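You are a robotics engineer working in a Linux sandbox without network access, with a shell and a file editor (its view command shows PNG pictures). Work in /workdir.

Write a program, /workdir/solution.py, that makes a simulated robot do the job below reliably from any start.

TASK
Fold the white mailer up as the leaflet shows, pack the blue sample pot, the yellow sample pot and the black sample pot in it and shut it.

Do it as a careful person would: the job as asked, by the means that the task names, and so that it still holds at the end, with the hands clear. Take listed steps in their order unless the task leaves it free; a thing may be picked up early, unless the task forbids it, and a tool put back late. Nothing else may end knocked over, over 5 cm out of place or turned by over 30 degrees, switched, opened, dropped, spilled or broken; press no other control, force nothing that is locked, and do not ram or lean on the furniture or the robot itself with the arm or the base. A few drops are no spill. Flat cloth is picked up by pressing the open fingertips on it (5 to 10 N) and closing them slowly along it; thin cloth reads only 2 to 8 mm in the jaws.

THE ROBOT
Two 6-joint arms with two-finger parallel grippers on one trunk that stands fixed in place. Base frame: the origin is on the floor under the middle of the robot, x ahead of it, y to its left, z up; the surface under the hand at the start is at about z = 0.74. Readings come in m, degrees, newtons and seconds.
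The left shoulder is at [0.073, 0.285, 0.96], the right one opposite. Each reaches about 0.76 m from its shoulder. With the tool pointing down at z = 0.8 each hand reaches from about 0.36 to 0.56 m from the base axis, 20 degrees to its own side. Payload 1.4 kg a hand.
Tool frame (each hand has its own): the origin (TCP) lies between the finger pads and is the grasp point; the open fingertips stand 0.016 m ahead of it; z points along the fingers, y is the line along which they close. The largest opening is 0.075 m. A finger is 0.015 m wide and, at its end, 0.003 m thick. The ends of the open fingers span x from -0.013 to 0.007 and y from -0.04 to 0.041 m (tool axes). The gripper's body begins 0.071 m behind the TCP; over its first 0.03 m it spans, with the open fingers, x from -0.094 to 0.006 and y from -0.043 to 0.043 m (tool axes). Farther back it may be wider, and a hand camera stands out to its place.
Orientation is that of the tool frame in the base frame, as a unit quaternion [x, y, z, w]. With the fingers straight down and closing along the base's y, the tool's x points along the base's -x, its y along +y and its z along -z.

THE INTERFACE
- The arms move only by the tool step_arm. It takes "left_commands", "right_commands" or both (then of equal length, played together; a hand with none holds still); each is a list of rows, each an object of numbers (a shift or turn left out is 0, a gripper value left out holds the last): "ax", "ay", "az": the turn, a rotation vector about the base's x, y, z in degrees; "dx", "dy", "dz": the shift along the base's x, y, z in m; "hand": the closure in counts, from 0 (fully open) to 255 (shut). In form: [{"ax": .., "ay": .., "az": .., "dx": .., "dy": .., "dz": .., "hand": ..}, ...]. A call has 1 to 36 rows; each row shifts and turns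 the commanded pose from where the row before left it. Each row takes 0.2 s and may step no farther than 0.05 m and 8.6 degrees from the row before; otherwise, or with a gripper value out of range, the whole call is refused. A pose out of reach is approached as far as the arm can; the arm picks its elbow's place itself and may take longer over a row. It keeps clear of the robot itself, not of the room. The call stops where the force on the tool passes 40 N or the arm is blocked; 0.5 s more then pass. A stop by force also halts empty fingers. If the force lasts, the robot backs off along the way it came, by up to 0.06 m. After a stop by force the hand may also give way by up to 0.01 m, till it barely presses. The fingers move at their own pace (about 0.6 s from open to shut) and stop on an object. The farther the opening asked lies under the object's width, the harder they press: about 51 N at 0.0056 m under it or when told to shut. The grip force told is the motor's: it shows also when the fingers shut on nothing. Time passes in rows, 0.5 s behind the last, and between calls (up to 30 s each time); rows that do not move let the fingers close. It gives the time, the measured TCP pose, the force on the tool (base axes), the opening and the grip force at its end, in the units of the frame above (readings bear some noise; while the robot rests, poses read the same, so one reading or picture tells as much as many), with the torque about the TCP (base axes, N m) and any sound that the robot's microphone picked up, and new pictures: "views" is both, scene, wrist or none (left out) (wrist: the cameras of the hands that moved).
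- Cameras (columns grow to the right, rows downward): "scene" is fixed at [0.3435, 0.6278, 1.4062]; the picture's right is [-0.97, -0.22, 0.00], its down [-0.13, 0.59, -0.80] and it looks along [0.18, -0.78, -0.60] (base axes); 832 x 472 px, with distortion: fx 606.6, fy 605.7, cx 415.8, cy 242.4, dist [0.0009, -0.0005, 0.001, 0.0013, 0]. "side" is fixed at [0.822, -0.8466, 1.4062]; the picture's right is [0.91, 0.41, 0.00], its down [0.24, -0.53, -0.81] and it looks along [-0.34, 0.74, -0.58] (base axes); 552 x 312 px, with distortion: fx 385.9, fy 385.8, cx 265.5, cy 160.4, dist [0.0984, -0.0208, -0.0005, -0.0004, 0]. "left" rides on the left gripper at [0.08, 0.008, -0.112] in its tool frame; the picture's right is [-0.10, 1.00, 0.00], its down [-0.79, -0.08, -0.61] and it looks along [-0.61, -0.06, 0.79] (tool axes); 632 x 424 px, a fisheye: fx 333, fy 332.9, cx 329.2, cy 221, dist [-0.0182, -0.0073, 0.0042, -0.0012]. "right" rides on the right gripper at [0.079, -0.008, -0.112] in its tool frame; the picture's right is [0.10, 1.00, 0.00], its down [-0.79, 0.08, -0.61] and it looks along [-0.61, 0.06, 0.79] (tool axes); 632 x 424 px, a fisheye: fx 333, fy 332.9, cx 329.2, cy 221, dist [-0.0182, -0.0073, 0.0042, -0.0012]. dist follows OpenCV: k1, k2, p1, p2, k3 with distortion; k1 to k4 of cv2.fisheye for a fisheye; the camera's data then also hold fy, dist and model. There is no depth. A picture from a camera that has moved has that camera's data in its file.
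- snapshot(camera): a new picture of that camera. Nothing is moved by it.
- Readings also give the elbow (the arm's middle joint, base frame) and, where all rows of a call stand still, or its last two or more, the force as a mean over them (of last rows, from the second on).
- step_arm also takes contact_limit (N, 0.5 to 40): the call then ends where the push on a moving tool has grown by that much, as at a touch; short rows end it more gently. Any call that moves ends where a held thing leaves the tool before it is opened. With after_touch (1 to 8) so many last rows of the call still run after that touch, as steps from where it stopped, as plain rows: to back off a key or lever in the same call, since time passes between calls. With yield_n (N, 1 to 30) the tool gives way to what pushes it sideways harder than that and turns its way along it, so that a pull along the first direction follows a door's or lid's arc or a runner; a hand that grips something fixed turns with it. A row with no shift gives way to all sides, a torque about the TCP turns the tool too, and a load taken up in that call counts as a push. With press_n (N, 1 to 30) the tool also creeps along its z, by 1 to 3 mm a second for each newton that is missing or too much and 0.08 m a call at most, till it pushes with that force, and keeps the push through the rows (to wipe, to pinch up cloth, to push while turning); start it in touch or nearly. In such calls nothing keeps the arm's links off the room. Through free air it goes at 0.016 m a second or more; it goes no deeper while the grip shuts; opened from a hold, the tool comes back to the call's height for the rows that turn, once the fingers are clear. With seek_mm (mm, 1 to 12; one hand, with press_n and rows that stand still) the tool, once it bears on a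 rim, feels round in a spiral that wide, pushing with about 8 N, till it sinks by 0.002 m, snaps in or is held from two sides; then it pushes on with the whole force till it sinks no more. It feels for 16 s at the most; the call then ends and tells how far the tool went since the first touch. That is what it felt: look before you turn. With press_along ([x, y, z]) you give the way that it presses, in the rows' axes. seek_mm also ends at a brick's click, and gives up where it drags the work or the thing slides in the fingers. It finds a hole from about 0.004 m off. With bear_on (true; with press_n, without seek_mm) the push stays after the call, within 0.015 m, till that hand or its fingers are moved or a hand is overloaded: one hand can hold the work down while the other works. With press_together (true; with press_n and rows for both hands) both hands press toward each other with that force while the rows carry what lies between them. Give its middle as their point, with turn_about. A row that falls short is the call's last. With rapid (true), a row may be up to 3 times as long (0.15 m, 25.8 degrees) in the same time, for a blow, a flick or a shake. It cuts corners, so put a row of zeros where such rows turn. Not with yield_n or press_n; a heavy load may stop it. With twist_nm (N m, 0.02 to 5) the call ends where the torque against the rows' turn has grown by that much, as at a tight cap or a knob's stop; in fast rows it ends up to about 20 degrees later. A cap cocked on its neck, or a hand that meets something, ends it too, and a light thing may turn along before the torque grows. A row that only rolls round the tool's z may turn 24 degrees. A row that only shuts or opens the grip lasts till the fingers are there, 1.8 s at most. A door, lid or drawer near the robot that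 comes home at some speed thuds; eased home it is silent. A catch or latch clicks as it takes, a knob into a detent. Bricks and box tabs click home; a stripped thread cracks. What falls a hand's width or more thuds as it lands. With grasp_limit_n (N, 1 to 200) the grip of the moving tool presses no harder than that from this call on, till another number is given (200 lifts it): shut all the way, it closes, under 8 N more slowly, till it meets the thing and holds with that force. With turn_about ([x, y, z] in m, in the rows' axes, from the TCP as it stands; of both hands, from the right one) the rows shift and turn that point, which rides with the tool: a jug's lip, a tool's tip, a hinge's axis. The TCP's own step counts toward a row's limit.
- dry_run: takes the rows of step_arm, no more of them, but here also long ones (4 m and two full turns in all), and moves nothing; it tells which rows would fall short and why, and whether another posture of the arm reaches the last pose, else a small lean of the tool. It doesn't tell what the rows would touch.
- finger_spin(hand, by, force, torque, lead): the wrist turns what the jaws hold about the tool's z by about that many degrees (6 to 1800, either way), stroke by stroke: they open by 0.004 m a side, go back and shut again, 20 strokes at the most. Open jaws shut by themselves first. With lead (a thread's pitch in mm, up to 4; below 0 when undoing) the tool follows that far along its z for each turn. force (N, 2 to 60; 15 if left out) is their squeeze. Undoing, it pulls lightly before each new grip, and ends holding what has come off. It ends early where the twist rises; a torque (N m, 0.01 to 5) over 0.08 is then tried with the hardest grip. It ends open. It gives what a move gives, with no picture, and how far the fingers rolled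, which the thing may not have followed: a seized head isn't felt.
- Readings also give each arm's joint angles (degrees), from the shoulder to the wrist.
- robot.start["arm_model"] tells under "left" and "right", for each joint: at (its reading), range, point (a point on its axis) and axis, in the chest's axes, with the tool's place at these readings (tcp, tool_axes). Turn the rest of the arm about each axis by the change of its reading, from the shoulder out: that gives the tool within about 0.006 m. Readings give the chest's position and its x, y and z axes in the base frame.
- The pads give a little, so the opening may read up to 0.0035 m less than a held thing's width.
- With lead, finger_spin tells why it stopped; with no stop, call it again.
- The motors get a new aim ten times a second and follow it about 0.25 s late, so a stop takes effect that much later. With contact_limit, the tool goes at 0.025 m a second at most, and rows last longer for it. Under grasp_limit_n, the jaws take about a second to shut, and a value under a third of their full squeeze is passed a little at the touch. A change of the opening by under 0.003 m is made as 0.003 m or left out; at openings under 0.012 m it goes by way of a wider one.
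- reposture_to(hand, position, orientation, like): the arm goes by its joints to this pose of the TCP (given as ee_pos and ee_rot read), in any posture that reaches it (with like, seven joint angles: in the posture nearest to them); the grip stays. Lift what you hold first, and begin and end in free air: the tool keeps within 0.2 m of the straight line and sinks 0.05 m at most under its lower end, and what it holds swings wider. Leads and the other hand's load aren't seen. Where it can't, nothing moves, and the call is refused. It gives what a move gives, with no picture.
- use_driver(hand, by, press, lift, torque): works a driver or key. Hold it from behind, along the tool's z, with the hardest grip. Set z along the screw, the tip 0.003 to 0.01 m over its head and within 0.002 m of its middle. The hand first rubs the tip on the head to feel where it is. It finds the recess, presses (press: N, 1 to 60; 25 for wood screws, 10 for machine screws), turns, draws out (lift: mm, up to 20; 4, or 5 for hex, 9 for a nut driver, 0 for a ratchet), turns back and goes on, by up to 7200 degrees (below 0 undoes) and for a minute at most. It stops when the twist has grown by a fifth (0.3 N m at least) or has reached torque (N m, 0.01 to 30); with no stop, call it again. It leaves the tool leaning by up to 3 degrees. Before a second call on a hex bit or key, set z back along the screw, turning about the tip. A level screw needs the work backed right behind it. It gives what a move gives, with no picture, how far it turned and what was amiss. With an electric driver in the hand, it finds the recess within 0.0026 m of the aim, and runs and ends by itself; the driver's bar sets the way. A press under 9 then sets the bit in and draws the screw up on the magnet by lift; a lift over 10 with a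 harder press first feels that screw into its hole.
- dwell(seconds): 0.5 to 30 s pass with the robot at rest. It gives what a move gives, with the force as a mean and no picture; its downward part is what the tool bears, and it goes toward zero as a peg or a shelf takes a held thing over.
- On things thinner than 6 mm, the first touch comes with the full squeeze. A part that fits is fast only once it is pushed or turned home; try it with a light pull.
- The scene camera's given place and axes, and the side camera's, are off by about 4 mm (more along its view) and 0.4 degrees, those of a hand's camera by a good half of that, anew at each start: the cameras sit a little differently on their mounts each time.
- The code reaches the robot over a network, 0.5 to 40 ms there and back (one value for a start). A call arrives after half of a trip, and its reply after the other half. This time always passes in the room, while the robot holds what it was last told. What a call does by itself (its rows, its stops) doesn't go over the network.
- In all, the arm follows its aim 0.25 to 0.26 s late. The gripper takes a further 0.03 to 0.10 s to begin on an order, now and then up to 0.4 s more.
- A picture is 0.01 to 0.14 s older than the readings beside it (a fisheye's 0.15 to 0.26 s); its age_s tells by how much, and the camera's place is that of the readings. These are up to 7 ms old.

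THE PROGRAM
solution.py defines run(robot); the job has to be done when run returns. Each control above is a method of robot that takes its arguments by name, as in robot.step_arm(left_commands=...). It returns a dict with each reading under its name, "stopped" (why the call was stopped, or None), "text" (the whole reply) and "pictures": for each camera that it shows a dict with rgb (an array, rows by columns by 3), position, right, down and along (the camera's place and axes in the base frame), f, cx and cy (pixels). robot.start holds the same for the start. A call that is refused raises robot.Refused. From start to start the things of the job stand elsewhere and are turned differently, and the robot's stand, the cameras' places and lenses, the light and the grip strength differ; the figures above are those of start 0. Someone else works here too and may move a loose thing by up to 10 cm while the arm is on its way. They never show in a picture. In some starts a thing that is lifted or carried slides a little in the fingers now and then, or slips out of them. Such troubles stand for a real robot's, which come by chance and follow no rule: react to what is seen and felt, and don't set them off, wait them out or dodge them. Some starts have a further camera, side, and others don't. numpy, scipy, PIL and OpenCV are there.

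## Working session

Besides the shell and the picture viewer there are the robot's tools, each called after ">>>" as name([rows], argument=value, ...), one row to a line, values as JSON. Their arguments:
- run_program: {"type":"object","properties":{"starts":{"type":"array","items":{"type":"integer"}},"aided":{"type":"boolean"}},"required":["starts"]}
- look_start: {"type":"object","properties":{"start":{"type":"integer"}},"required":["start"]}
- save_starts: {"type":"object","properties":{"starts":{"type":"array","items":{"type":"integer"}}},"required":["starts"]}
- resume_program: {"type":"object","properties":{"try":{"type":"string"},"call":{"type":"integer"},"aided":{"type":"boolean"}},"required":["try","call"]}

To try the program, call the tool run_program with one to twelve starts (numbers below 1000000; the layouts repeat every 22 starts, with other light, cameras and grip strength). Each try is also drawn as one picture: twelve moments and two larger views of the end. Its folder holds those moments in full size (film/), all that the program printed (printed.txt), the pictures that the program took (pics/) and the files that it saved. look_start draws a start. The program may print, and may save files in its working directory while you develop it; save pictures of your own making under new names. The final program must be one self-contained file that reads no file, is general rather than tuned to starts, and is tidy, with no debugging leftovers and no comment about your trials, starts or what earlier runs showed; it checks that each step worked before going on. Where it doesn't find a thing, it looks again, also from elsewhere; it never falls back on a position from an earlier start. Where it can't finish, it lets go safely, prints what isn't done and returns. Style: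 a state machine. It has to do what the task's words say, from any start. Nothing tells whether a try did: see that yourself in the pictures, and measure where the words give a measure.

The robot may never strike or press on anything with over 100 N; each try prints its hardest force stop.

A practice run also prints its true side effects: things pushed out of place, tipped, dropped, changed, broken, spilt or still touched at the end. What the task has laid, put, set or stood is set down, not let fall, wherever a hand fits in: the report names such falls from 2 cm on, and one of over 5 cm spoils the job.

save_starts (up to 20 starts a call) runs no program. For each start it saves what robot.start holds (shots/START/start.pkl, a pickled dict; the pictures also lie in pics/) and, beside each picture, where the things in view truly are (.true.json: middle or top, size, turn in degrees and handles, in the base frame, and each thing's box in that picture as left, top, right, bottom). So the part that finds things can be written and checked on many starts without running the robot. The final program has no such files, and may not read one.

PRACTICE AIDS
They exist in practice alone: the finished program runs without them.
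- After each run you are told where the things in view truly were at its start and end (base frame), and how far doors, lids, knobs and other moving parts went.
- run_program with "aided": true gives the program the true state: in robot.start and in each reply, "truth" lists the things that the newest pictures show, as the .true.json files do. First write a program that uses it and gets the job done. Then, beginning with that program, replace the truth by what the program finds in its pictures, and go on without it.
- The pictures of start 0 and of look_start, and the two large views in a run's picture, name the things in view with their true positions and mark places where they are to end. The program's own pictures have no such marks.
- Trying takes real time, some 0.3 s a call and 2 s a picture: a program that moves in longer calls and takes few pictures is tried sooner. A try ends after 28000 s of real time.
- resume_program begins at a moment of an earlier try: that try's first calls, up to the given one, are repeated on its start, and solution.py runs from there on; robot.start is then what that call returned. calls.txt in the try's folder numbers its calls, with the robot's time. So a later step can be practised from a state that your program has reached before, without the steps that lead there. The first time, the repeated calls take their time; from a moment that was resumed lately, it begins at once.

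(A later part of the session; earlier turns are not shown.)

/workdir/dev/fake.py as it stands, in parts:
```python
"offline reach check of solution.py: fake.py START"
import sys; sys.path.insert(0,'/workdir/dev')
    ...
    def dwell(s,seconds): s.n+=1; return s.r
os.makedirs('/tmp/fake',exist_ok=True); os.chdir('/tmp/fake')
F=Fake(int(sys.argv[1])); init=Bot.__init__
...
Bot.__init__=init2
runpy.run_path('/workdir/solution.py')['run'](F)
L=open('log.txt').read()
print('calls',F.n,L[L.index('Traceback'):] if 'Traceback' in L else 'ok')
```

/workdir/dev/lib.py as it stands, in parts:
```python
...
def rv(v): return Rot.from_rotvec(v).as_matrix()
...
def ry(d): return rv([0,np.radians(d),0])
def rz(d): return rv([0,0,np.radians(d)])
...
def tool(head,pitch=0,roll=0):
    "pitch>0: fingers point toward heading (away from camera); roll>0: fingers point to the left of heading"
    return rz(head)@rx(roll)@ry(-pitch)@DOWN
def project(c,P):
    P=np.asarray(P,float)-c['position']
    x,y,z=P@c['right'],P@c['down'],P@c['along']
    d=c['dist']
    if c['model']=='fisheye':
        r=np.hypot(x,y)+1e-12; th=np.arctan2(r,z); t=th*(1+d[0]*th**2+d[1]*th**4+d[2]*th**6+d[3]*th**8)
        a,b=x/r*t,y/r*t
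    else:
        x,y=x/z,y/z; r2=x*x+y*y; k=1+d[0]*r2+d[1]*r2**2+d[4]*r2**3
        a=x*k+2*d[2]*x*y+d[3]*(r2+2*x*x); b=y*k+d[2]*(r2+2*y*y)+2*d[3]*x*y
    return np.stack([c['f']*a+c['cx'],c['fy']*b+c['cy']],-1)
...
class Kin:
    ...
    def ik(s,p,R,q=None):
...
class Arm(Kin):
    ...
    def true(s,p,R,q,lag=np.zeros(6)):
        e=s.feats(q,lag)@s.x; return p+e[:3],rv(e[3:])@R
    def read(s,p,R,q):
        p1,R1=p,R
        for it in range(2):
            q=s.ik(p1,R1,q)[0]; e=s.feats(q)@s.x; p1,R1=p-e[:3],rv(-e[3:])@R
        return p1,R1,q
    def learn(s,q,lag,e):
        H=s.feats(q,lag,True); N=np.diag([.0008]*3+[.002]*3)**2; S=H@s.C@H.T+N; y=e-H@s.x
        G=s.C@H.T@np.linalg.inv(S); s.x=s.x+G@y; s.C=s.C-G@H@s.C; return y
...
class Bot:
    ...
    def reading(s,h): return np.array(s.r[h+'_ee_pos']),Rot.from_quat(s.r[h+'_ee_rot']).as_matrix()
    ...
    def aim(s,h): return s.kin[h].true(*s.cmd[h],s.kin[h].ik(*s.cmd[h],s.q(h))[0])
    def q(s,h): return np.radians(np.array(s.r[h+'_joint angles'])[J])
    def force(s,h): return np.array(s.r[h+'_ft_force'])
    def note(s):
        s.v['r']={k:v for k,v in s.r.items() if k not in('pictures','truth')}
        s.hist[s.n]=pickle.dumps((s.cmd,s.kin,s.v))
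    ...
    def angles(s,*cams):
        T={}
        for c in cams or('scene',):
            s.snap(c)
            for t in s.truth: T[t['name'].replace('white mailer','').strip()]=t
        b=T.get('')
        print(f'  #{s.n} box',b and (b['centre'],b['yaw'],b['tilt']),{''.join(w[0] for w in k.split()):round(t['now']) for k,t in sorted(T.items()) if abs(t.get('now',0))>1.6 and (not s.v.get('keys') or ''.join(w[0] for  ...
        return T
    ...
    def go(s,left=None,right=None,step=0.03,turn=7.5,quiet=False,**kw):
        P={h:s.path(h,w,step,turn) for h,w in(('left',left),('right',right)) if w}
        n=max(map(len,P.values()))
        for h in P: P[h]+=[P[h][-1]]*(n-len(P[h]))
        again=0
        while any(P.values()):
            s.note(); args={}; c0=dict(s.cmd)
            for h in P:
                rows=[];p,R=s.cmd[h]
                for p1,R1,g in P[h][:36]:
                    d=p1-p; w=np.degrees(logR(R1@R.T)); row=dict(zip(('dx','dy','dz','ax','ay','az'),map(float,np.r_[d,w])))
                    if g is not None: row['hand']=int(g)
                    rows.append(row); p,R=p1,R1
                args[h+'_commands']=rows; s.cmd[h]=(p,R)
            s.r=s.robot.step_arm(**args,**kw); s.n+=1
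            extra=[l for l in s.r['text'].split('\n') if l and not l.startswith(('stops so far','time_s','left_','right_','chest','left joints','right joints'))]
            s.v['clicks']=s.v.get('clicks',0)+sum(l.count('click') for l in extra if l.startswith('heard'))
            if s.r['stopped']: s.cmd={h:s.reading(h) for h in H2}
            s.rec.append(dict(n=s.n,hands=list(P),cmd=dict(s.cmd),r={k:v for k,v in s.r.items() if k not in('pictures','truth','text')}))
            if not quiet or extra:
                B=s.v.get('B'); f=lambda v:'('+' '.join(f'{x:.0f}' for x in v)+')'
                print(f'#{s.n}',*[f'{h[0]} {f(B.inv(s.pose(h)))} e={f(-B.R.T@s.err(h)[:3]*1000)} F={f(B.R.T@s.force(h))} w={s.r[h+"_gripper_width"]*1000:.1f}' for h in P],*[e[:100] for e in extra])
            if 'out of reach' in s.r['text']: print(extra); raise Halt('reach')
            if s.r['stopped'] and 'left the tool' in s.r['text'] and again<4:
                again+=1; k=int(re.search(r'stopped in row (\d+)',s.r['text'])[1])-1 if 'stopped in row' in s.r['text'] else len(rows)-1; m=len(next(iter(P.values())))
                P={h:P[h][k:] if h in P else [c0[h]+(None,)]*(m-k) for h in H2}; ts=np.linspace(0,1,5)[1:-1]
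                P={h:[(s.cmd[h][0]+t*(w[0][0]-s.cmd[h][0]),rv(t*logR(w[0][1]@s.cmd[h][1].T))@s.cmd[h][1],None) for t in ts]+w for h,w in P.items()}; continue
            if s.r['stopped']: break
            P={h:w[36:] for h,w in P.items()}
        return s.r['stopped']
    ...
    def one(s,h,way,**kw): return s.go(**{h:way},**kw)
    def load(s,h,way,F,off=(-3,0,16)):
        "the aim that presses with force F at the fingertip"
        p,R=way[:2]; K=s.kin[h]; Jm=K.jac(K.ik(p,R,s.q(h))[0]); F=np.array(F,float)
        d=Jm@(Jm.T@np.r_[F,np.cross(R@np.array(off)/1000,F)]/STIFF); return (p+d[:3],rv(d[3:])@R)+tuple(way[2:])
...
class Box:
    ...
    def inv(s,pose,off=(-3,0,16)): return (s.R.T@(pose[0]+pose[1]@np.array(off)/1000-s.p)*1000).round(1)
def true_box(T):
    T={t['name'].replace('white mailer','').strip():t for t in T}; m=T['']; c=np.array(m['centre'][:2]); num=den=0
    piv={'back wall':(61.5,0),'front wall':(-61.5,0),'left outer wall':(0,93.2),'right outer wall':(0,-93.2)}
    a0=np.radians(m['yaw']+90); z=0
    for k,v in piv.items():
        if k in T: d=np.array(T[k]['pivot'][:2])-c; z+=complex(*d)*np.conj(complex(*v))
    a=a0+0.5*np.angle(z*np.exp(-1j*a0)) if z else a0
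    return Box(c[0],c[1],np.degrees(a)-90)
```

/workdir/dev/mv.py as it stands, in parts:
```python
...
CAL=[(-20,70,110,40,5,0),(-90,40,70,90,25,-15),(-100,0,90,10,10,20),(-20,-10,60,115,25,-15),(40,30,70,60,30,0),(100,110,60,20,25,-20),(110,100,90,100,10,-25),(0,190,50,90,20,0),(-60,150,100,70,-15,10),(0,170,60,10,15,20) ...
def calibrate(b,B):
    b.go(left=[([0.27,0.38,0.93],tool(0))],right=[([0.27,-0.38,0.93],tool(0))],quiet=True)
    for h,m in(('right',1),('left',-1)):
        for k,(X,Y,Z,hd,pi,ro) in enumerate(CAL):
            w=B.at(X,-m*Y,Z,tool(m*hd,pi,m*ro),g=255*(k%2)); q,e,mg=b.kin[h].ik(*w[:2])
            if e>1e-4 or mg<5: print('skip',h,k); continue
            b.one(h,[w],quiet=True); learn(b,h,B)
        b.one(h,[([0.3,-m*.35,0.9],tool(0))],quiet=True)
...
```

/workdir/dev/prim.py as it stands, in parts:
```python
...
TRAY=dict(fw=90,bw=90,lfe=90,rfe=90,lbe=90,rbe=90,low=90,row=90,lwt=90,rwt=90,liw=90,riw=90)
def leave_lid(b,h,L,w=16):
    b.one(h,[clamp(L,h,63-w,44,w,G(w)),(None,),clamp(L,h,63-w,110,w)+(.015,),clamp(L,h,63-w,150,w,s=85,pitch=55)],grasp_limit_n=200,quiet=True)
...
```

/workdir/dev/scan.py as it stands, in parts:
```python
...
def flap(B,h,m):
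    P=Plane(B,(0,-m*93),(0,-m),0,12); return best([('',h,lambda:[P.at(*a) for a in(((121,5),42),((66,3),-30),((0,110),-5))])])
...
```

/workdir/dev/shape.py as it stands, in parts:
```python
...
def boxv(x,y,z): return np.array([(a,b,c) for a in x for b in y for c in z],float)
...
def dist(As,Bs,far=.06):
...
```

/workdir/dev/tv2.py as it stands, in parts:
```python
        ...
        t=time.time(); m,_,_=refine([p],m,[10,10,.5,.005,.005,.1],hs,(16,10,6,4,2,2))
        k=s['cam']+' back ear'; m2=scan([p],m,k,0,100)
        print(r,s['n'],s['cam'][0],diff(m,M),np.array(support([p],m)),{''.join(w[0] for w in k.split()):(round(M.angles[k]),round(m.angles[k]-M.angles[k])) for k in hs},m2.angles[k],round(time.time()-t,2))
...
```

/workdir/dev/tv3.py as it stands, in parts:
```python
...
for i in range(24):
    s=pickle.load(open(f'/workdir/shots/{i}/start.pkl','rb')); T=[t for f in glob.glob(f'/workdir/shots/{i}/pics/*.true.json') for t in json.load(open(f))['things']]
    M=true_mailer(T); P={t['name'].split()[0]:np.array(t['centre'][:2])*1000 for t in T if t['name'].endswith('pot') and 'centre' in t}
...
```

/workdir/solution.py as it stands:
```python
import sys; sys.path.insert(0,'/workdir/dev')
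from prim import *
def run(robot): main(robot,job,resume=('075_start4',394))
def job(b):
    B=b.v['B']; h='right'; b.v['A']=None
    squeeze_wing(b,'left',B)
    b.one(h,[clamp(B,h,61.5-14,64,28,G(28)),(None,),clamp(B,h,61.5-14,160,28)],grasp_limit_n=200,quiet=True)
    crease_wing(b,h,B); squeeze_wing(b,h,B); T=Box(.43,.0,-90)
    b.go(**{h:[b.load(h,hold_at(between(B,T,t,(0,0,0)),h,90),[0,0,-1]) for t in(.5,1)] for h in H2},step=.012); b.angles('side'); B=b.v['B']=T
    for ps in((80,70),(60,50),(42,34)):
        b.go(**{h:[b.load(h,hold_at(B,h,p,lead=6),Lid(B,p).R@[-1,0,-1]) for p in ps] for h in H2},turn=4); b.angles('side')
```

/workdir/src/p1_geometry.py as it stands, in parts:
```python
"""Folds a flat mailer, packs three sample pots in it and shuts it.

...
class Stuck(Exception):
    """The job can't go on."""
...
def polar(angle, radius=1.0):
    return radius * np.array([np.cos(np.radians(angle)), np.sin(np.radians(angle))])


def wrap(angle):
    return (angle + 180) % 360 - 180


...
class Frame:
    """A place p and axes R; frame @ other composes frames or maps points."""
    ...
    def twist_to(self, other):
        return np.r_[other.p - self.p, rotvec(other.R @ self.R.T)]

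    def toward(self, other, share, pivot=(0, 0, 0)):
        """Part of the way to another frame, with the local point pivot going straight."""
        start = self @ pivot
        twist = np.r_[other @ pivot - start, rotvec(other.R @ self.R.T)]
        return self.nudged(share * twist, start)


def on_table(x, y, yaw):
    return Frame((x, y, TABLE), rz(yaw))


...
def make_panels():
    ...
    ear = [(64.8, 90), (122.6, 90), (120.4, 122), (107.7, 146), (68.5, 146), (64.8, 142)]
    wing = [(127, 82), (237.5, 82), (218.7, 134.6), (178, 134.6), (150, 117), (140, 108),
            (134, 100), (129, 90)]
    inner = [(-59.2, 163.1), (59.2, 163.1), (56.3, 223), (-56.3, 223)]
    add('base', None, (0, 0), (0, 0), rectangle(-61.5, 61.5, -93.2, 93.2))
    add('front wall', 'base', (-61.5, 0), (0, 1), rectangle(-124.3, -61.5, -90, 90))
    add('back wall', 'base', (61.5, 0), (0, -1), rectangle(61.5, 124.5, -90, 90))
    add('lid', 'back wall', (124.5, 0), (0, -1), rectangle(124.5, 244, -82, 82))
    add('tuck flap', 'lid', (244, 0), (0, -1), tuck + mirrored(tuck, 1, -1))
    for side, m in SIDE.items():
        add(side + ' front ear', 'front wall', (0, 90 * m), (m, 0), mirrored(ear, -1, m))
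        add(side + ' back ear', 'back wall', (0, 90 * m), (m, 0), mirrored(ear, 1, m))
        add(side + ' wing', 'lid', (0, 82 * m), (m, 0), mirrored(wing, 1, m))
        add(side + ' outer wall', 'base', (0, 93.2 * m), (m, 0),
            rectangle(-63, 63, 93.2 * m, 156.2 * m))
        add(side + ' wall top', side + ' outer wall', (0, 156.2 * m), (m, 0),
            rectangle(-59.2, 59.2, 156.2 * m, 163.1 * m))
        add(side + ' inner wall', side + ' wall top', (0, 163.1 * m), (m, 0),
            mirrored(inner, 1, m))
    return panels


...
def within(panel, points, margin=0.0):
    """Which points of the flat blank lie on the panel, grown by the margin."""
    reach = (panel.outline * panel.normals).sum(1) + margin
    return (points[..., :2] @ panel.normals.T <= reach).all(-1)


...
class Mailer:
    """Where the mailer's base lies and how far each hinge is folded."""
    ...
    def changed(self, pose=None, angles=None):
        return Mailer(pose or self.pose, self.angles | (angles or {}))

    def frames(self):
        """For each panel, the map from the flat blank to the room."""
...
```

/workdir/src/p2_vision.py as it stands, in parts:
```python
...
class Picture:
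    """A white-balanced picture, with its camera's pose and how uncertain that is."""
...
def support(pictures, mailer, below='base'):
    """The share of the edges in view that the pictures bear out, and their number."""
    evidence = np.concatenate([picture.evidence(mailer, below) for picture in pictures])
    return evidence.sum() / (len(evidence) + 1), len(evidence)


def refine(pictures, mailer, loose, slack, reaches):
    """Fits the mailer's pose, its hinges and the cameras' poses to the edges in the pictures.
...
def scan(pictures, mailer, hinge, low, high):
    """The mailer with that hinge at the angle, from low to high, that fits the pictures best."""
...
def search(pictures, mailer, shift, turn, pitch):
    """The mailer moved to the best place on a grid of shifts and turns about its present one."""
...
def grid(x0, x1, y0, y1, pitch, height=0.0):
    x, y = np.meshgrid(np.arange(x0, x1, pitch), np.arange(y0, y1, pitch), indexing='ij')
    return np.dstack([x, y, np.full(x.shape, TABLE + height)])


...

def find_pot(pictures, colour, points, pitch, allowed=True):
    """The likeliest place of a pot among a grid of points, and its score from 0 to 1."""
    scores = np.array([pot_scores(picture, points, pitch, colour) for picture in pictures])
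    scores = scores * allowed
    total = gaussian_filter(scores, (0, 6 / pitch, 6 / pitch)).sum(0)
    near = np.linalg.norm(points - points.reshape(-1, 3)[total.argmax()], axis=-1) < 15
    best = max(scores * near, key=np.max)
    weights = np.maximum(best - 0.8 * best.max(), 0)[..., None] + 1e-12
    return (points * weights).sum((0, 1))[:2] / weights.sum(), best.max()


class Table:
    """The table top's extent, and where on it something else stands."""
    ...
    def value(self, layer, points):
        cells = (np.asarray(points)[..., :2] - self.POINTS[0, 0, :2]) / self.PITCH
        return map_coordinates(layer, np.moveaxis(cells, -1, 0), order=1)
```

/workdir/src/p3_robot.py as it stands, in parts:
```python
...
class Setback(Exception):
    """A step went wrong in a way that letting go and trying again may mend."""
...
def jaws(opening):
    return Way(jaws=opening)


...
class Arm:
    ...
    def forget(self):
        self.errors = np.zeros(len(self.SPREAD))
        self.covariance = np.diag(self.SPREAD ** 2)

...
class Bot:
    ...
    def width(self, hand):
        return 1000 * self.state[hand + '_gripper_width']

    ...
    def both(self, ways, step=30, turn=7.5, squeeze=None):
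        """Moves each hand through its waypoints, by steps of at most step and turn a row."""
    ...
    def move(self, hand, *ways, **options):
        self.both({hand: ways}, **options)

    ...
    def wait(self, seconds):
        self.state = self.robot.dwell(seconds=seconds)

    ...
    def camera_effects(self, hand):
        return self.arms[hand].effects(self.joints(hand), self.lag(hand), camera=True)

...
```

```bash
cd /workdir; cat > src/p4_job.py <<'E'
# ---------------------------------------------------------------- places on the mailer

class Cut:
    """An upright plane across a hinge, with u outward from the origin and z up from the table.

    The jaws close along u. A hand leans outward by lean; finger is 1 for the outer fingertip,
    -1 for the inner one and 0 for the middle, with the fingers gap apart.
    """

    def __init__(self, box, origin, outward, heading, pitch=0):
        self.frame = box @ Frame((*origin, 0), rz(outward))
        self.heading, self.pitch = heading - outward, pitch

    def lever(self, finger, gap):
        return TIP + [0, np.sign(tool(self.heading)[0, 1]) * finger * gap / 2, 0]

    def way(self, point, lean, finger=0, gap=0, jaws=None, push=None, pitch=None):
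        axes = ry(lean) @ tool(self.heading, self.pitch if pitch is None else pitch)
        push = None if push is None else (push[0], 0, push[1])
        return way(self.frame, (point[0], 0, point[1]), axes, jaws, push,
                   lever=self.lever(finger, gap))

    def locate(self, pose, finger=0, gap=0):
        return (self.frame.inv() @ pose @ self.lever(finger, gap))[::2]


def on_flap(angle, radius):
    """In a cut, the point of a flap at that radius from its hinge."""
    return polar(angle, radius) + [0, CARD / 2]


def on_inner_wall(outer, top, inner, radius, below):
    """In a cut, a point of the inner wall, or below its outer face, for these hinge angles."""
    slope = outer + top + inner
    return (on_flap(outer, 63) + polar(outer + top, 6.9) + polar(slope, radius)
            + polar(slope - 90, below))


LID_HINGE = np.array([61.5, 0.0, 64.5])
UPRIGHT_LID = Mailer(Frame(), {'back wall': 90}).frames()['lid']


def lowered(box, angle):
    """The mailer's frame, turned along with a lid that is lowered from upright by the angle."""
    return box @ Frame(LID_HINGE - ry(-angle) @ LID_HINGE, ry(-angle))


def under(lid):
    """The mailer's frame below such a turned one."""
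    return on_table(*(lid @ LID_HINGE - rz(lid.yaw) @ LID_HINGE)[:2], lid.yaw)


def on_wing(angle, radius, outside=0.0):
    """x and distance from the middle of a point on a wing of the upright lid."""
    return np.array([61.5, 82]) + polar(90 + angle, radius) + polar(angle, outside)


def astride_lid(lid, hand, x, y, gap, jaws=None, push=None, up=68, pitch=72):
    """A hand that comes from its side of the lid, with its front fingertip at x and y."""
    m = SIDE[hand]
    axes = tool(-90 * m, pitch)
    lever = TIP - [0, np.sign(axes[0, 1]) * gap / 2, 0]
    push = None if push is None else (push[0], m * push[1], 0)
    return way(lid, (x, m * y, LID_HINGE[2] + up), axes, jaws, push, lever=lever)


def azimuth(hand, point):
    return np.degrees(np.arctan2(point[1] - 285 * SIDE[hand], point[0] - 70))


# ---------------------------------------------------------------- the job

GRASP = np.array([-5.5, 0.0, 6.0])  # where a pot's cap sits between the pads
CAP = 18.0  # the height of that point on a standing pot
FULL = 200  # no limit on the squeeze
SETTLE = 6  # seconds in which a held crease takes its set
MIDDLE = (55, 0, 0)  # of the flat blank
BERTHS = {'blue': (24, 32), 'yellow': (24, -32), 'black': (-21, 0)}

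# For the right hand, mirrored for the left: x, y, height, heading, pitch and roll.
CALIBRATION = [(300, -190, 140, 60, -10, 0), (390, -70, 110, 40, 5, 0), (320, -40, 70, 90, 25, -15),
               (310, 0, 90, 10, 10, 20), (390, 10, 60, 115, 25, -15), (450, -30, 70, 60, 30, 0),
               (500, -110, 60, 20, 25, -20), (510, -100, 90, 100, 10, -25),
               (410, -190, 55, 90, 20, 0), (350, -150, 100, 70, -15, 10),
               (410, -170, 60, 10, 15, 20), (440, -80, 60, 125, 15, -20),
               (350, -80, 70, -15, 0, 0)]

# Places on the flat blank where a fingertip can press to slide it.
SPOTS = np.array([(x, m * y, 0) for m in (1, -1) for x, y in (
    (0, 60), (-35, 125), (35, 125), (0, 190), (-92, 55), (-92, 115), (93, 55), (93, 115),
    (150, 50), (215, 50), (195, 105), (268, 40))] + [(0, 0, 0), (93, 0, 0), (185, 0, 0)], float)


class Job:
    """A state machine: each state is a method that gives the name of the next state."""
    VISITS = 8

    def __init__(self, robot):
        self.bot = Bot(robot)
        self.state = 'survey'
        self.visits = Counter()
        self.mailer = self.table = self.lid_in_hand = self.carrying = None
        self.pots, self.packed, self.latched = {}, [], []
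        self.first = self.hand = 'right'
        self.holding = set()

    def run(self):
        while self.state != 'done':
            self.visits[self.state, self.hand] += 1
            if self.visits[self.state, self.hand] > self.VISITS:
                raise Stuck('it kept failing')
            try:
                self.state = getattr(self, self.state)()
            except Setback as setback:
                print(f'{self.state}: {setback}')
                self.let_go()

    # ------------------------------------------------------------ looking

    @property
    def box(self):
        return on_table(*self.mailer.pose.p[:2], self.mailer.pose.yaw)

    @property
    def lid(self):
        return self.mailer.frames()['lid'] @ UPRIGHT_LID.inv()

    def angle(self, hinge):
        return self.mailer.angles[hinge]

    def expect(self, angles=None, pose=None):
        self.mailer = self.mailer.changed(pose, angles)

    def park(self, *hands, heading=0):
        self.bot.both({hand: [way(WORLD, (300, 360 * SIDE[hand], 150), tool(-SIDE[hand] * heading),
                                  OPEN)] for hand in hands}, step=45, turn=8.4)

    def viewpoint(self, hand, higher=0):
        m, (x, y) = SIDE[hand], self.box.p[:2]
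        place = (np.clip(x - 110, 270, 380), m * np.clip(m * y + 190 + higher, 130, 400),
                 140 + higher)
        return way(WORLD, place, tool(-60 * m, -10), OPEN)

    def fit(self, pictures, mailer, doubts):
        """The mailer that fits the pictures best, starting from the one expected."""
        loose = np.array([15, 15, 0.3, 0.003, 0.003, 0.15])
        if self.holding:
            loose[2:5] = 2, 0.03, 0.03
        slack = {name: 4.0 for name in HINGES if abs(mailer.angles[name]) > 5}
        slack |= dict.fromkeys(doubts, 8.0)
        mailer = refine(pictures, mailer, loose, slack, (16, 10, 6, 4, 2))[0]
        for hinge, (low, high) in doubts.items():
            mailer = scan(pictures, mailer, hinge, low, high)
        return refine(pictures, mailer, loose, slack, (5, 4, 3, 2, 2))[0]

    def look(self, doubts=None, still=()):
        """Finds the mailer anew; doubts gives the ranges of the hinges that may stand anyhow.

        Hands that hold the mailer or are named in still take their pictures where they are.
        """
        free = [hand for hand in HANDS if hand not in self.holding and hand not in still]
        expected = self.mailer.changed(self.box)
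        for higher in (0, 40, 80):
            if free:
                self.bot.both({hand: [self.viewpoint(hand, higher), PAUSE] for hand in free},
                              step=45, turn=8.4)
            pictures = [self.bot.picture(hand) for hand in HANDS]
            mailer = self.fit(pictures, expected, doubts or {})
            if support(pictures, mailer)[0] < 0.7:
                pictures.append(self.bot.picture('scene'))
                moved = search(pictures, expected, 120 + higher, 30 + 2 * higher, 10)
                mailer = max(mailer, self.fit(pictures, moved, doubts or {}),
                             key=lambda candidate: support(pictures, candidate))
            if support(pictures, mailer)[0] > 0.55:
                self.mailer = mailer
                return pictures
        raise Setback('the mailer was not found')

    def find_pots(self):
        """Finds the pots that are not packed yet, and the table with what else stands on it."""
        points, pictures = grid(150, 850, -650, 650, 2.5, POT_HEIGHT), []
        for heading in (10, -25, 45):
            self.park(*HANDS, heading=heading)
            pictures += [self.bot.picture(camera) for camera in (*HANDS, 'scene')]
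            table = self.table or Table(pictures, self.mailer, ())
            allowed = table.value(table.inside, points) > 5
            found = {colour: find_pot(pictures, colour, points, 2.5, allowed)
                     for colour in POTS if colour not in self.packed}
            self.pots = {colour: place for colour, (place, score) in found.items() if score > 0.2}
            if all(score > 0.4 for _, score in found.values()):
                break
        if len(self.pots) < len(found):
            raise Setback('a pot was not found')
        self.table = self.table or Table(pictures, self.mailer, self.pots.values())

    # ------------------------------------------------------------ handling

    def release(self, hand, back=75):
        """Opens a hand where it is and draws it back along its fingers."""
        pose = self.bot.pose(hand)
        self.bot.move(hand, Way(pose, min(self.bot.width(hand) + 26, OPEN)), PAUSE,
                      Way(pose @ Frame((0, 0, -back))), squeeze=FULL)
        self.holding.discard(hand)

    def let_go(self):
        """Frees both hands and takes them clear of everything."""
        for hand in HANDS:
            for _ in range(2):
                try:
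                    if hand == self.carrying:
                        pose = self.bot.pose(hand)
                        self.bot.move(hand, way(WORLD, (*(pose @ GRASP)[:2], CAP + CARD), pose.R,
                                                lever=GRASP), step=10)
                    self.carrying = None if hand == self.carrying else self.carrying
                    self.release(hand, 60)
                    pose = self.bot.pose(hand)
                    self.bot.move(hand, Way(Frame((*pose.p[:2], max(pose.p[2], TABLE + 140)),
                                                  pose.R)))
                    self.park(hand)
                    break
                except Setback:
                    self.carrying = None if hand == self.carrying else self.carrying
        self.holding.clear()

    def grip_card(self, hand, what, squeeze=FULL, layers=1):
        if not 0.8 < self.bot.grip(hand, squeeze) < 4 * layers + 2:
            raise Setback(f'the {what} is not in the jaws')

    def pick(self, colour, pitch):
        """Takes a pot, after a look from just above it. Gives the hand."""
        place = self.pots[colour]
        hand = 'left' if place[1] > 0 else 'right'

        def grasp(back, height, opening=None, step=None):
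            heading = azimuth(hand, place)
            return way(WORLD, (*(place - polar(heading, back)), height), tool(heading, pitch),
                       opening, step=step, lever=GRASP)

        while not self.bot.reaches(hand, grasp(-10, CAP)):
            pitch += 5
            if pitch > 50:
                raise Stuck(f'the {colour} pot is out of reach')
        for _ in range(3):
            self.bot.move(hand, grasp(20, 85, OPEN), PAUSE, squeeze=FULL)
            points = grid(*place[0] + [-130, 130], *place[1] + [-130, 130], 1.5, POT_HEIGHT)
            before, (place, score) = place, find_pot([self.bot.picture(hand)], colour, points, 1.5)
            if score < 0.2:
                raise Setback(f'the {colour} pot is not where it was seen')
            if np.linalg.norm(place - before) < 20:
                break
        self.bot.move(hand, grasp(0, 55), grasp(0, CAP, step=12))
        if not 20 < self.bot.grip(hand, 25) < 47:
            raise Setback(f'the {colour} pot is not in the jaws')
        self.carrying = hand
        return hand, pitch

    def carry(self, hand, *ways):
        self.bot.move(hand, *ways)
        if self.bot.width(hand) < 20:
            self.carrying = None
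            raise Setback('the pot slipped out')

    def slide(self, path):
        """Slides the flat blank along a list of poses, as far as two fingertips can follow it."""
        spots = np.array([pose @ SPOTS for pose in path])
        on_top = self.table.value(self.table.inside, spots) > 20
        left, right = (on_top & (spots[..., 1] * m > -100)
                       & (np.linalg.norm(spots[..., :2] - [70, 285 * m], axis=2) < 490)
                       for m in (1, -1))
        apart = spots[:, :, None, 1] - spots[:, None, :, 1] > 140
        lasts = np.cumprod(left[:, :, None] & right[:, None] & apart, 0).sum(0)
        spans = np.minimum(np.linalg.norm(SPOTS[:, None] - SPOTS, axis=2), 300)
        pair = np.unravel_index(np.argmax(lasts + spans / 400), lasts.shape)
        last = lasts[pair] - 1
        if last < 1:
            raise Stuck('the blank is out of reach')

        def touch(hand, k, height=0, push=None):
            place = spots[k, pair[HANDS.index(hand)], :2]
            return way(WORLD, (*place, CARD + height), tool(-15 * SIDE[hand], 15), 0, push)

        def miss(hand, k):
            return (touch(hand, k).pose @ TIP - self.bot.pose(hand) @ TIP) * [1, 1, 0]

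        down = (0, 0, -5)
        self.bot.both({hand: [touch(hand, 0, 60), touch(hand, 0, 11)] for hand in HANDS})
        self.bot.both({hand: [touch(hand, 0), touch(hand, 0, 0, down)] for hand in HANDS}, step=5)
        start = {hand: miss(hand, 0) for hand in HANDS}
        self.bot.both({hand: [touch(hand, k, 0, down) for k in range(1, last + 1)]
                       for hand in HANDS})
        for _ in range(2):
            lag = {hand: miss(hand, last) - start[hand] for hand in HANDS}
            if max(map(np.linalg.norm, lag.values())) > 4:
                self.bot.both({hand: [Way(Frame(lag[hand]) @ self.bot.aim(hand))]
                               for hand in HANDS}, step=8)
        self.bot.both({hand: [Way(self.bot.pose(hand)), touch(hand, last, 15),
                              touch(hand, last, 70)] for hand in HANDS}, step=20)
        self.expect(pose=path[last])

    def prise(self, hand, cut, length, angle):
        """Pins a flat flap's hinge under one finger, hooks its edge with the other and rolls up."""
        edge = polar(angle, length)[0] + 4
        u, lean, down = max(edge - OPEN, -8), 4 if angle < 3 else 0, (0, -20)
        gap = edge - u
        self.bot.move(hand, cut.way((u, 75), 2, -1, gap, gap), cut.way((u, 13), 2, -1, gap))
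        self.bot.move(hand, cut.way((u, CARD), lean, -1, gap),
                      cut.way((u, CARD), lean, -1, gap, push=down), step=6)
        gap = self.bot.grip(hand, 12)
        pin = (cut.locate(self.bot.pose(hand), -1, gap)[0], CARD)
        for roll, turn, squeeze in ((15, 2.5, 7), (36, 5, 12)):
            pitch = roll / 3.6
            self.bot.move(hand, jaws(0), cut.way(pin, -roll, -1, gap, None, down, pitch),
                          turn=turn, squeeze=squeeze)
            gap = self.bot.width(hand)
            if gap < length - 7:
                break
        self.bot.move(hand, cut.way(pin, -roll, -1, gap, OPEN, down, pitch),
                      cut.way(pin, -0.7 * roll, -1, OPEN, None, (0, -10), pitch),
                      cut.way((pin[0], 8), -0.5 * roll, -1, OPEN, pitch=pitch),
                      cut.way((pin[0], 45), 0, -1, OPEN), PAUSE, squeeze=FULL)

    def bend(self, hand, cut, length, angle, to, rest, pitch, hold):
        """Takes a raised flap by its faces, bends it over and lets it spring back to rest."""
        cut.pitch, gap = pitch, 28
        lean = min(50, 90 - angle)
        along, across = polar(90 - lean), polar(180 - lean)
        edge = on_flap(angle, length) + polar(angle - 90, CARD / 2) - 2 * across
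        lowest = 4.5 + 5.5 * np.sin(np.radians(pitch)) * along[1]
        depth = min((edge[1] - lowest) / along[1], length - 20)
        self.bot.move(hand, cut.way(edge + 22 * along + [0, 15], lean, 1, gap, gap),
                      cut.way(edge + 12 * along, lean, 1, gap))
        self.bot.move(hand, cut.way(edge - depth * along, lean, 1, gap), step=8)
        self.bot.move(hand, *[
            cut.way(on_flap(angle + (90 - lean - angle) * share, length) - depth * along
                    + (1 - share) * across * gap / 2, lean, jaws=gap)
            for share, gap in ((0, 18), (0.15, 10), (0.4, 3), (0.7, 0), (1, 0), (1, 0))],
            squeeze=FULL)
        if self.bot.width(hand) < 0.8:
            raise Setback('the flap is not in the jaws')
        radius = length - depth
        for start, end, lag, press, more in ((90 - lean, 90, 5, 5, 0),
                                             (90, to, (to - 90) / 5, 7, 5)):
            self.bot.move(hand, *[
                cut.way(on_flap(a, radius), 90 - a - lag * share, push=(0, -press),
                        pitch=pitch + more)
                for share in np.linspace(0.2, 1, 5) for a in [start + (end - start) * share]],
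                turn=5)
        if hold:
            self.bot.wait(hold)
        self.bot.move(hand, *[cut.way(on_flap(a, radius), 90 - a)
                              for a in np.linspace(to, rest, 4)[1:]], jaws(24), PAUSE)
        clear = on_flap(rest, length + 25)
        self.bot.move(hand, cut.way(clear, 90 - rest), cut.way(clear + [0, 30], 0))

    def crease(self, hinge, hand, place, length, to, enough, pitch, hold):
        """Creases a flap that starts flat on the table, till it rests at enough degrees."""
        rest = (0.647 if hold else 0.57) * (to - 12)
        self.look({hinge: (0, 100)})
        for _ in range(7):
            angle, cut = self.angle(hinge), Cut(self.box, *place)
            if angle >= enough:
                return
            if angle < 17:
                self.prise(hand, cut, length, max(angle, 0))
                self.expect({hinge: angle + 10})
                self.look({hinge: (0, 45)}, still=[hand])
            else:
                self.bend(hand, cut, length, angle, to, rest, pitch, hold)
                self.expect({hinge: rest})
                self.look({hinge: (0, 110)})
        raise Setback(f'the {hinge} does not stay up')

    def at_front_wall(self, box, hand, height, opening=None, push=None, step=None):
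        m = SIDE[hand]
        return way(box, (-61.5, 62 * m, height), tool(-90 * m, 30), opening, push, step)

    def hold_front_wall(self, hand):
        if hand not in self.holding:
            self.bot.move(hand, self.at_front_wall(self.box, hand, 110, 34),
                          self.at_front_wall(self.box, hand, 38, step=15))
            self.grip_card(hand, 'front wall')
            self.holding.add(hand)

    def workplace(self, y):
        return on_table(min(380, self.table.far - 315), y, 0)

    def sweep(self):
        """The poses by which the flat blank gets sideways, keeping short of what stands behind."""
        m = 1 if wrap(self.box.yaw) > 0 else -1
        goal = on_table(min(400, self.table.far - 255), -90 * m, 90 * m)
        path = [self.box.toward(goal, share, MIDDLE) for share in np.linspace(0, 1, 11)]
        limit = max(self.table.far - 20, (self.box @ OUTLINE)[:, 0].max())
        return [Frame((min(limit - (pose @ OUTLINE)[:, 0].max(), 0), 0, 0)) @ pose for pose in path]

    def out_of_the_way(self, points, margin=0):
        """Which places of a pot neither the blank nor a hand at work on it will touch."""
        x, y = points[..., 0], abs(points[..., 1])
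        clear = (y > 405 + margin) | (x > 500 + margin) & (y > 345 + margin)
        for pose in self.sweep():
            flat = pose.inv() @ points
            clear &= ~np.any([within(panel, flat, 40 + margin) for panel in PANELS.values()], 0)
        return clear & (x > 340 + margin) & (np.hypot(x - 60, y - 300) < 630 - margin)

    # ------------------------------------------------------------ states

    def survey(self):
        """Finds the flat blank."""
        pictures = []
        for heading in (10, 45, -25):
            self.park(*HANDS, heading=heading)
            pictures += [self.bot.picture(camera)
                         for camera in (('scene', *HANDS) if pictures else ('scene',))]
            mailer = search(pictures, Mailer(on_table(440, 30, 0)), 256, 180, 16)
            self.mailer = refine(pictures, mailer, [30, 30, 0.1, 0.001, 0.001, 0.2], {},
                                 (24, 16, 10, 6, 4, 2, 2))[0]
            share, count = support(pictures, self.mailer)
            if share > 0.6 and count > 150:
                self.expect(dict.fromkeys(HINGES, 0.0), self.box)
                return 'calibrate'
        raise Stuck('the mailer was not found')

    def calibrate(self):
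        """Learns where the hands truly are from their cameras' views of the blank."""
        fixed = [0.01] * 3 + [1e-4] * 3
        for hand in HANDS:
            arm, m, good = self.bot.arms[hand], -SIDE[hand], 0
            arm.forget()
            targets = [way(WORLD, (x, m * y, z), tool(m * heading, pitch, m * roll), OPEN * (k % 2))
                       for k, (x, y, z, heading, pitch, roll) in enumerate(CALIBRATION)]
            for target in [self.viewpoint(hand)] + targets:
                self.bot.move(hand, target, PAUSE, PAUSE)
                picture = self.bot.picture(hand)
                for reaches in ((12, 8, 5, 3, 2, 2), (45, 30, 30, 20, 12, 8, 5, 3, 2, 2)):
                    mailer, twists, remaining = refine([picture], self.mailer, fixed,
                                                       dict.fromkeys(HINGES, 0.3), reaches)
                    share, count = support([picture], mailer)
                    if share > 0.85 and count > 40:
                        arm.learn(self.bot.camera_effects(hand), twists[0], remaining[0])
                        good += 1
                        break
            self.park(hand)
            picture = self.bot.picture('scene')
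            mailer, twists, remaining = refine([picture], self.mailer, fixed, {}, (8, 5, 3, 2, 2))
            if good < 7 or support([picture], mailer)[0] < 0.6:
                self.bot.scene = None
                return 'survey'
            self.bot.scene = picture.pose, remaining[0]
        return 'clear_pots'

    def clear_pots(self):
        """Sets aside one pot that stands where the blank or the hands will pass."""
        self.find_pots()
        for colour, place in self.pots.items():
            if self.out_of_the_way(np.r_[place, TABLE]):
                continue
            points = Table.POINTS
            good = (self.out_of_the_way(points, 12) & (self.table.room > 45)
                    & (points[..., 1] * place[1] > 0))
            for other in self.pots.keys() - {colour}:
                good &= np.linalg.norm(points[..., :2] - self.pots[other], axis=-1) > 85
            if not good.any():
                raise Stuck(f'there is no room for the {colour} pot')
            goal = min(points[good][:, :2], key=lambda p: np.hypot(p[0] - 530, abs(p[1]) - 420))
            hand, pitch = self.pick(colour, 15)

            def over(spot, height, step=None):
                return way(WORLD, (*spot, CAP + height), tool(azimuth(hand, spot), pitch),
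                           step=step, lever=GRASP)

            self.carry(hand, over((self.bot.pose(hand) @ GRASP)[:2], 40), over(goal, 40))
            self.carry(hand, over(goal, -1, step=10))
            self.carrying = None
            self.bot.move(hand, jaws(OPEN), PAUSE, over(goal, 80), squeeze=FULL)
            return 'clear_pots'
        return 'turn_blank'

    def turn_blank(self):
        """Slides the blank sideways on, so that one hand reaches each of its ends."""
        self.look()
        path = self.sweep()
        error = self.box.twist_to(path[-1])
        if np.linalg.norm(error[:3]) > 18 or abs(np.degrees(error[5])) > 7:
            self.slide(path)
            return 'turn_blank'
        self.first = self.hand = 'right' if self.box.yaw > 0 else 'left'
        return 'crease_tuck_flap'

    def crease_tuck_flap(self):
        """Breaks the tuck flap's crease while the table still backs the lid."""
        m = -SIDE[self.first]
        self.crease('tuck flap', OTHER[self.first], ((244, 20 * m), 0, -90 * m), 56.7,
                    to=100, enough=40, pitch=15, hold=0)
        return 'raise_front_wall'

    def raise_front_wall(self):
        m = -SIDE[self.first]
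        self.crease('front wall', self.first, ((-61.5, 35 * m), 180, -90 * m), 62.8,
                    to=143, enough=78, pitch=20, hold=SETTLE)
        return 'face_mailer'

    def face_mailer(self):
        """Tows the mailer round by its front wall till that faces the robot."""
        hand, m, box = self.first, -SIDE[self.first], self.box
        goal = self.workplace(-75 * m) @ Frame(R=rz(3 * m))
        error = box.twist_to(goal)
        if np.linalg.norm(error[:3]) < 25 and abs(np.degrees(error[5])) < 9:
            return 'fold_back_ear'
        corner = np.array([-61.5, -70 * m, 38])

        def at(pose, height=0, opening=None, step=None):
            return way(pose, corner + [0, 0, height], tool(-90 * m), opening, step=step)

        self.park(OTHER[hand])
        self.bot.move(hand, at(box, 70, 40), at(box, step=15))
        self.grip_card(hand, 'front wall')
        self.bot.move(hand, *[at(box.toward(goal, share, corner))
                              for share in np.linspace(0, 1, 7)[1:]], step=15, turn=5)
        self.bot.move(hand, jaws(30), PAUSE, at(goal, 70))
        self.expect(pose=goal)
        self.look()
        return 'face_mailer'

    def fold_back_ear(self):
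        m = SIDE[self.hand]
        self.crease(self.hand + ' back ear', self.hand, ((88, 90 * m), 90 * m, 0), 56,
                    to=143, enough=76, pitch=23, hold=SETTLE)
        return 'fold_front_ear'

    def fold_front_ear(self):
        hand, m, hinge = self.hand, SIDE[self.hand], self.hand + ' front ear'
        if self.visits['fold_front_ear', hand] > 1:
            self.look({hinge: (0, 110)})
        start, box = self.angle(hinge) + 8, self.box
        if start > 86:
            return 'crease_side_flap'

        def at(angle, height=34, opening=None, behind=0):
            place = np.array([-61.5, 90 * m]) + polar(m * (90 - angle + behind), 36)
            axes = tool(m * (90 - angle), np.interp(angle, [60, 150], [0, 25]))
            return way(box, (*place, height), axes, opening)

        self.hold_front_wall(OTHER[hand])
        self.bot.move(hand, at(start, 110, 40, 18), at(start, behind=18)._replace(step=15))
        self.bot.move(hand, at(start, opening=0), PAUSE, PAUSE, squeeze=FULL)
        if self.bot.width(hand) < 0.8:
            raise Setback('the ear is not in the jaws')
        self.bot.move(hand, *[at(angle) for angle in np.linspace(start, 150, 12)[1:]])
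        self.bot.wait(SETTLE)
        self.bot.move(hand, *[at(angle) for angle in np.linspace(150, 86, 5)[1:]],
                      jaws(24), PAUSE, at(86, 110))
        self.expect({hinge: 86})
        return 'fold_front_ear'

    def crease_side_flap(self):
        """Tips the mailer to get a finger under a side flap, and breaks that one's creases."""
        hand, holder, m = self.hand, OTHER[self.hand], SIDE[self.hand]
        outer, top = hand + ' outer wall', hand + ' wall top'
        if self.visits['crease_side_flap', hand] > 1:
            self.look({outer: (0, 75), top: (0, 60)})
        if self.angle(outer) > 30:
            return 'shift_mailer'
        self.hold_front_wall(holder)
        box = self.box
        cut = Cut(box, (-35, 93.2 * m), 90 * m, 0, 10)

        def push(outer, top, inner, lean, force=0, radius=32):
            return cut.way(on_inner_wall(outer, top, inner, radius, 4), lean,
                           push=polar(outer + top + inner + 90, force))

        def wall(height, push=None, step=None):
            return self.at_front_wall(box, holder, height, push=push, step=step)

        self.bot.both({hand: [cut.way((150, 110), 30, jaws=0), cut.way((152, 30), 50),
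                              cut.way((146, 9), 50)], holder: [wall(74, step=8)]})
        self.bot.move(hand, cut.way((116, 8), 50), step=10)
        self.bot.both({hand: [push(angle, 0, 0, 50, 0, radius)
                              for angle, radius in ((8, 42), (14, 38), (20, 34), (26, 32))],
                       holder: [wall(62), wall(50), wall(38), wall(38, (0, 0, -11))]})
        self.bot.move(hand, push(40, 5, 4, 50, 1), push(55, 6, 5, 42, 1), push(72, 6, 5, 32, 1),
                      push(90, 7, 6, 22, 2), step=12)
        for angles, force in (((20, 12), 4), ((40, 10), 4), ((62, 9), 3)):
            self.bot.move(hand, push(90, *angles, 20, force), step=6)
        self.bot.move(hand, push(85, 40, 0, 20), push(65, 30, 0, 30), push(45, 25, 0, 35),
                      push(25, 25, 0, 35, radius=42), cut.way((185, 130), 30))
        self.bot.move(holder, wall(38))
        self.expect({outer: 46, top: 20})
        self.park(hand)
        return 'crease_side_flap'

    def shift_mailer(self):
        """Tows the mailer over to the other hand's side, or to the middle when both are done."""
        holder, last = OTHER[self.hand], self.hand != self.first
        goal = self.workplace(0 if last else 90 * SIDE[holder])
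        self.hold_front_wall(holder)
        self.park(self.hand)
        self.bot.move(holder, self.at_front_wall(goal, holder, 38), step=15)
        self.bot.move(holder, jaws(30), PAUSE, self.at_front_wall(goal, holder, 110))
        self.holding.clear()
        self.expect(pose=goal)
        self.hand = holder
        return 'raise_back_wall' if last else 'fold_back_ear'

    def raise_back_wall(self):
        """Raises the back wall by its ears, hand over hand, and holds it upright."""
        self.look({'back wall': (0, 90)})
        box, start = self.box, max(self.angle('back wall'), 0)
        first, holder = self.hand, OTHER[self.hand]

        def ear(hand, angle, pitch, opening=None, back=0, press=0, step=None):
            x, z = on_flap(angle, 27) + polar(angle + 90, 34) + polar(90 + pitch, back)
            return way(box, (61.5 + x, 90 * SIDE[hand], z), tool(0, pitch), opening,
                       (0, 0, -press), step)

        def take(hand, angle, pitch):
            self.bot.move(hand, ear(hand, angle, pitch, 35, 80), ear(hand, angle, pitch, step=15))
            self.grip_card(hand, 'ear')
            self.holding.add(hand)

        if start < 40:
            self.park(holder)
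            take(first, start, start)
            self.bot.move(first, *[ear(first, angle, angle, press=2)
                                   for angle in np.linspace(start, 44, 5)[1:]], turn=5)
            start = 44
        take(holder, start, start - 47)
        if first in self.holding:
            self.bot.move(first, jaws(30), PAUSE, ear(first, 44, 35, back=70))
            self.holding.discard(first)
        self.park(first)
        self.bot.move(holder, *[ear(holder, angle, min(angle - 47, 42), press=press)
                                for angle, press in zip(np.linspace(start, 92, 5)[1:],
                                                        (3, 4, 6, 10))], turn=5)
        self.expect({'back wall': 90})
        return 'roll_side'

    def hold_side_wall(self, hand):
        """Holds the mailer down by a finished side."""
        def at(back=0, opening=None, push=None, step=None):
            x, z = np.array([25, 28]) + polar(132, back)
            return way(self.box, (x, 89.8 * SIDE[hand], z), tool(0, 42), opening, push, step)

        self.bot.move(hand, at(85, 35), at(step=15))
        self.grip_card(hand, 'side wall', 40, layers=3)
        self.holding.add(hand)
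        self.bot.move(hand, at(push=(0, 0, -9)), step=10)

    def roll_side(self):
        """Rolls a side flap over the ears and down inside, till its tabs click."""
        hand, m = self.hand, SIDE[self.hand]
        outer, top, inner = (hand + name for name in (' outer wall', ' wall top', ' inner wall'))
        if not self.holding:
            if not self.latched:
                return 'raise_back_wall'
            self.look()
            self.hold_side_wall(OTHER[hand])
        self.look({outer: (20, 90), top: (0, 90)})
        cut, clicks = Cut(self.box, (-24, 93.2 * m), 90 * m, 0, 20), self.bot.clicks

        def push(outer, top, inner, lean, gap=0, force=0):
            point = on_inner_wall(outer, top, inner, 35, CARD / 2 if gap else 4)
            return cut.way(point, lean, -1, gap, gap, polar(outer + top + inner + 90, force))

        self.bot.move(hand, cut.way((185, 130), 35, jaws=0), push(28, 25, 0, 40), squeeze=FULL)
        self.bot.move(hand, push(45, 28, 0, 40), push(65, 32, 2, 35), push(88, 40, 4, 30, 0, 1),
                      step=12)
        self.bot.move(hand, push(90, 58, 8, 12, 40, 1.5), push(90, 88, 10, 0, 64, 2),
                      push(90, 95, 25, 0, 60, 3), push(90, 95, 42, 0, 44, 2), step=6, turn=4)
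        self.bot.move(hand, *[cut.way((8, z), 0, 1, gap, gap, (0, -3))
                              for z, gap in ((24, 40), (7, 38))], step=6)
        self.bot.move(hand, *[cut.way((u, z), 0, 1, gap, gap) for u, z, gap in (
            (4, 8, 30), (2, 12, 24), (2.5, 18, 16))], PAUSE, step=6)
        for _ in range(3):
            self.bot.grip(hand, 4)
            self.bot.move(hand, cut.way((-3.4, 10), 0, push=(0, -6)), step=4)
            self.bot.move(hand, cut.way((-3.4, 12), 0))
            self.bot.move(hand, cut.way((-3.4, 14), 0, jaws=26), PAUSE, cut.way((-3.4, 90), 0),
                          squeeze=FULL)
            self.bot.move(hand, cut.way((-5, 85), 0, jaws=0), PAUSE, cut.way((-5, 72), 0))
            self.bot.move(hand, cut.way((-5, 66), 0), cut.way((-5, 66), 0, push=(0, -14)), step=5)
            self.bot.move(hand, cut.way((-5, 66), 0), cut.way((-5, 100), 0))
            if self.bot.clicks >= clicks + 2:
                break
            self.bot.move(hand, cut.way((-8, 90), 0, jaws=40), cut.way((-8, 18), 0), step=15)
            self.bot.move(hand, cut.way((-4, 18), 0, jaws=16), PAUSE)
        else:
            raise Stuck('the tabs do not click')
        self.expect({outer: 90, top: 90, inner: 90, hand + ' front ear': 90,
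                     hand + ' back ear': 90, 'front wall': 90, 'back wall': 90})
        self.latched.append(hand)
        self.park(hand)
        self.release(OTHER[hand])
        self.hand = OTHER[hand]
        return 'roll_side' if len(self.latched) < 2 else 'pack_pots'

    def pack_pots(self):
        """Puts the next pot in, under the overhanging tuck flap."""
        pictures, box = self.look(), self.box
        points = box @ (grid(-50, 50, -75, 75, 1.5, POT_HEIGHT + CARD) - WORLD.p)
        self.packed = [colour for colour in POTS
                       if find_pot(pictures, colour, points, 1.5)[1] > 0.3]
        if len(self.packed) == len(POTS):
            return 'fold_wings'
        self.find_pots()
        colour = next(colour for colour in POTS if colour not in self.packed)
        x, y = BERTHS[colour]
        hand, pitch = self.pick(colour, 40 if x > 0 else 28)

        def at(x, y, height, opening=None, step=None):
            return way(box, (x, y, CAP + CARD + height), tool(0, pitch), opening, step=step,
                       lever=GRASP)

        pose = self.bot.pose(hand)
        beside, above = at(-25, 230 * SIDE[hand], 78), at(-25, y, 78)
        self.carry(hand, Way(Frame((0, 0, 40)) @ pose), beside)
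        self.carry(hand, above)
        self.carry(hand, at(-22, y, 55, step=15), at(min(x, 5), y, 18, step=10),
                   at(x, y, 5, step=8), at(x, y, -1, step=4))
        self.carrying = None
        self.bot.move(hand, jaws(50), PAUSE, at(x - 5, y, 16, step=8), at(-22, y, 55, step=15),
                      above, squeeze=FULL)
        return 'pack_pots'

    def fold_wing(self, hand, lid):
        """Bends a wing in by its faces, then pinches it flat on the lid and keeps hold of both."""
        m, hinge = SIDE[hand], hand + ' wing'

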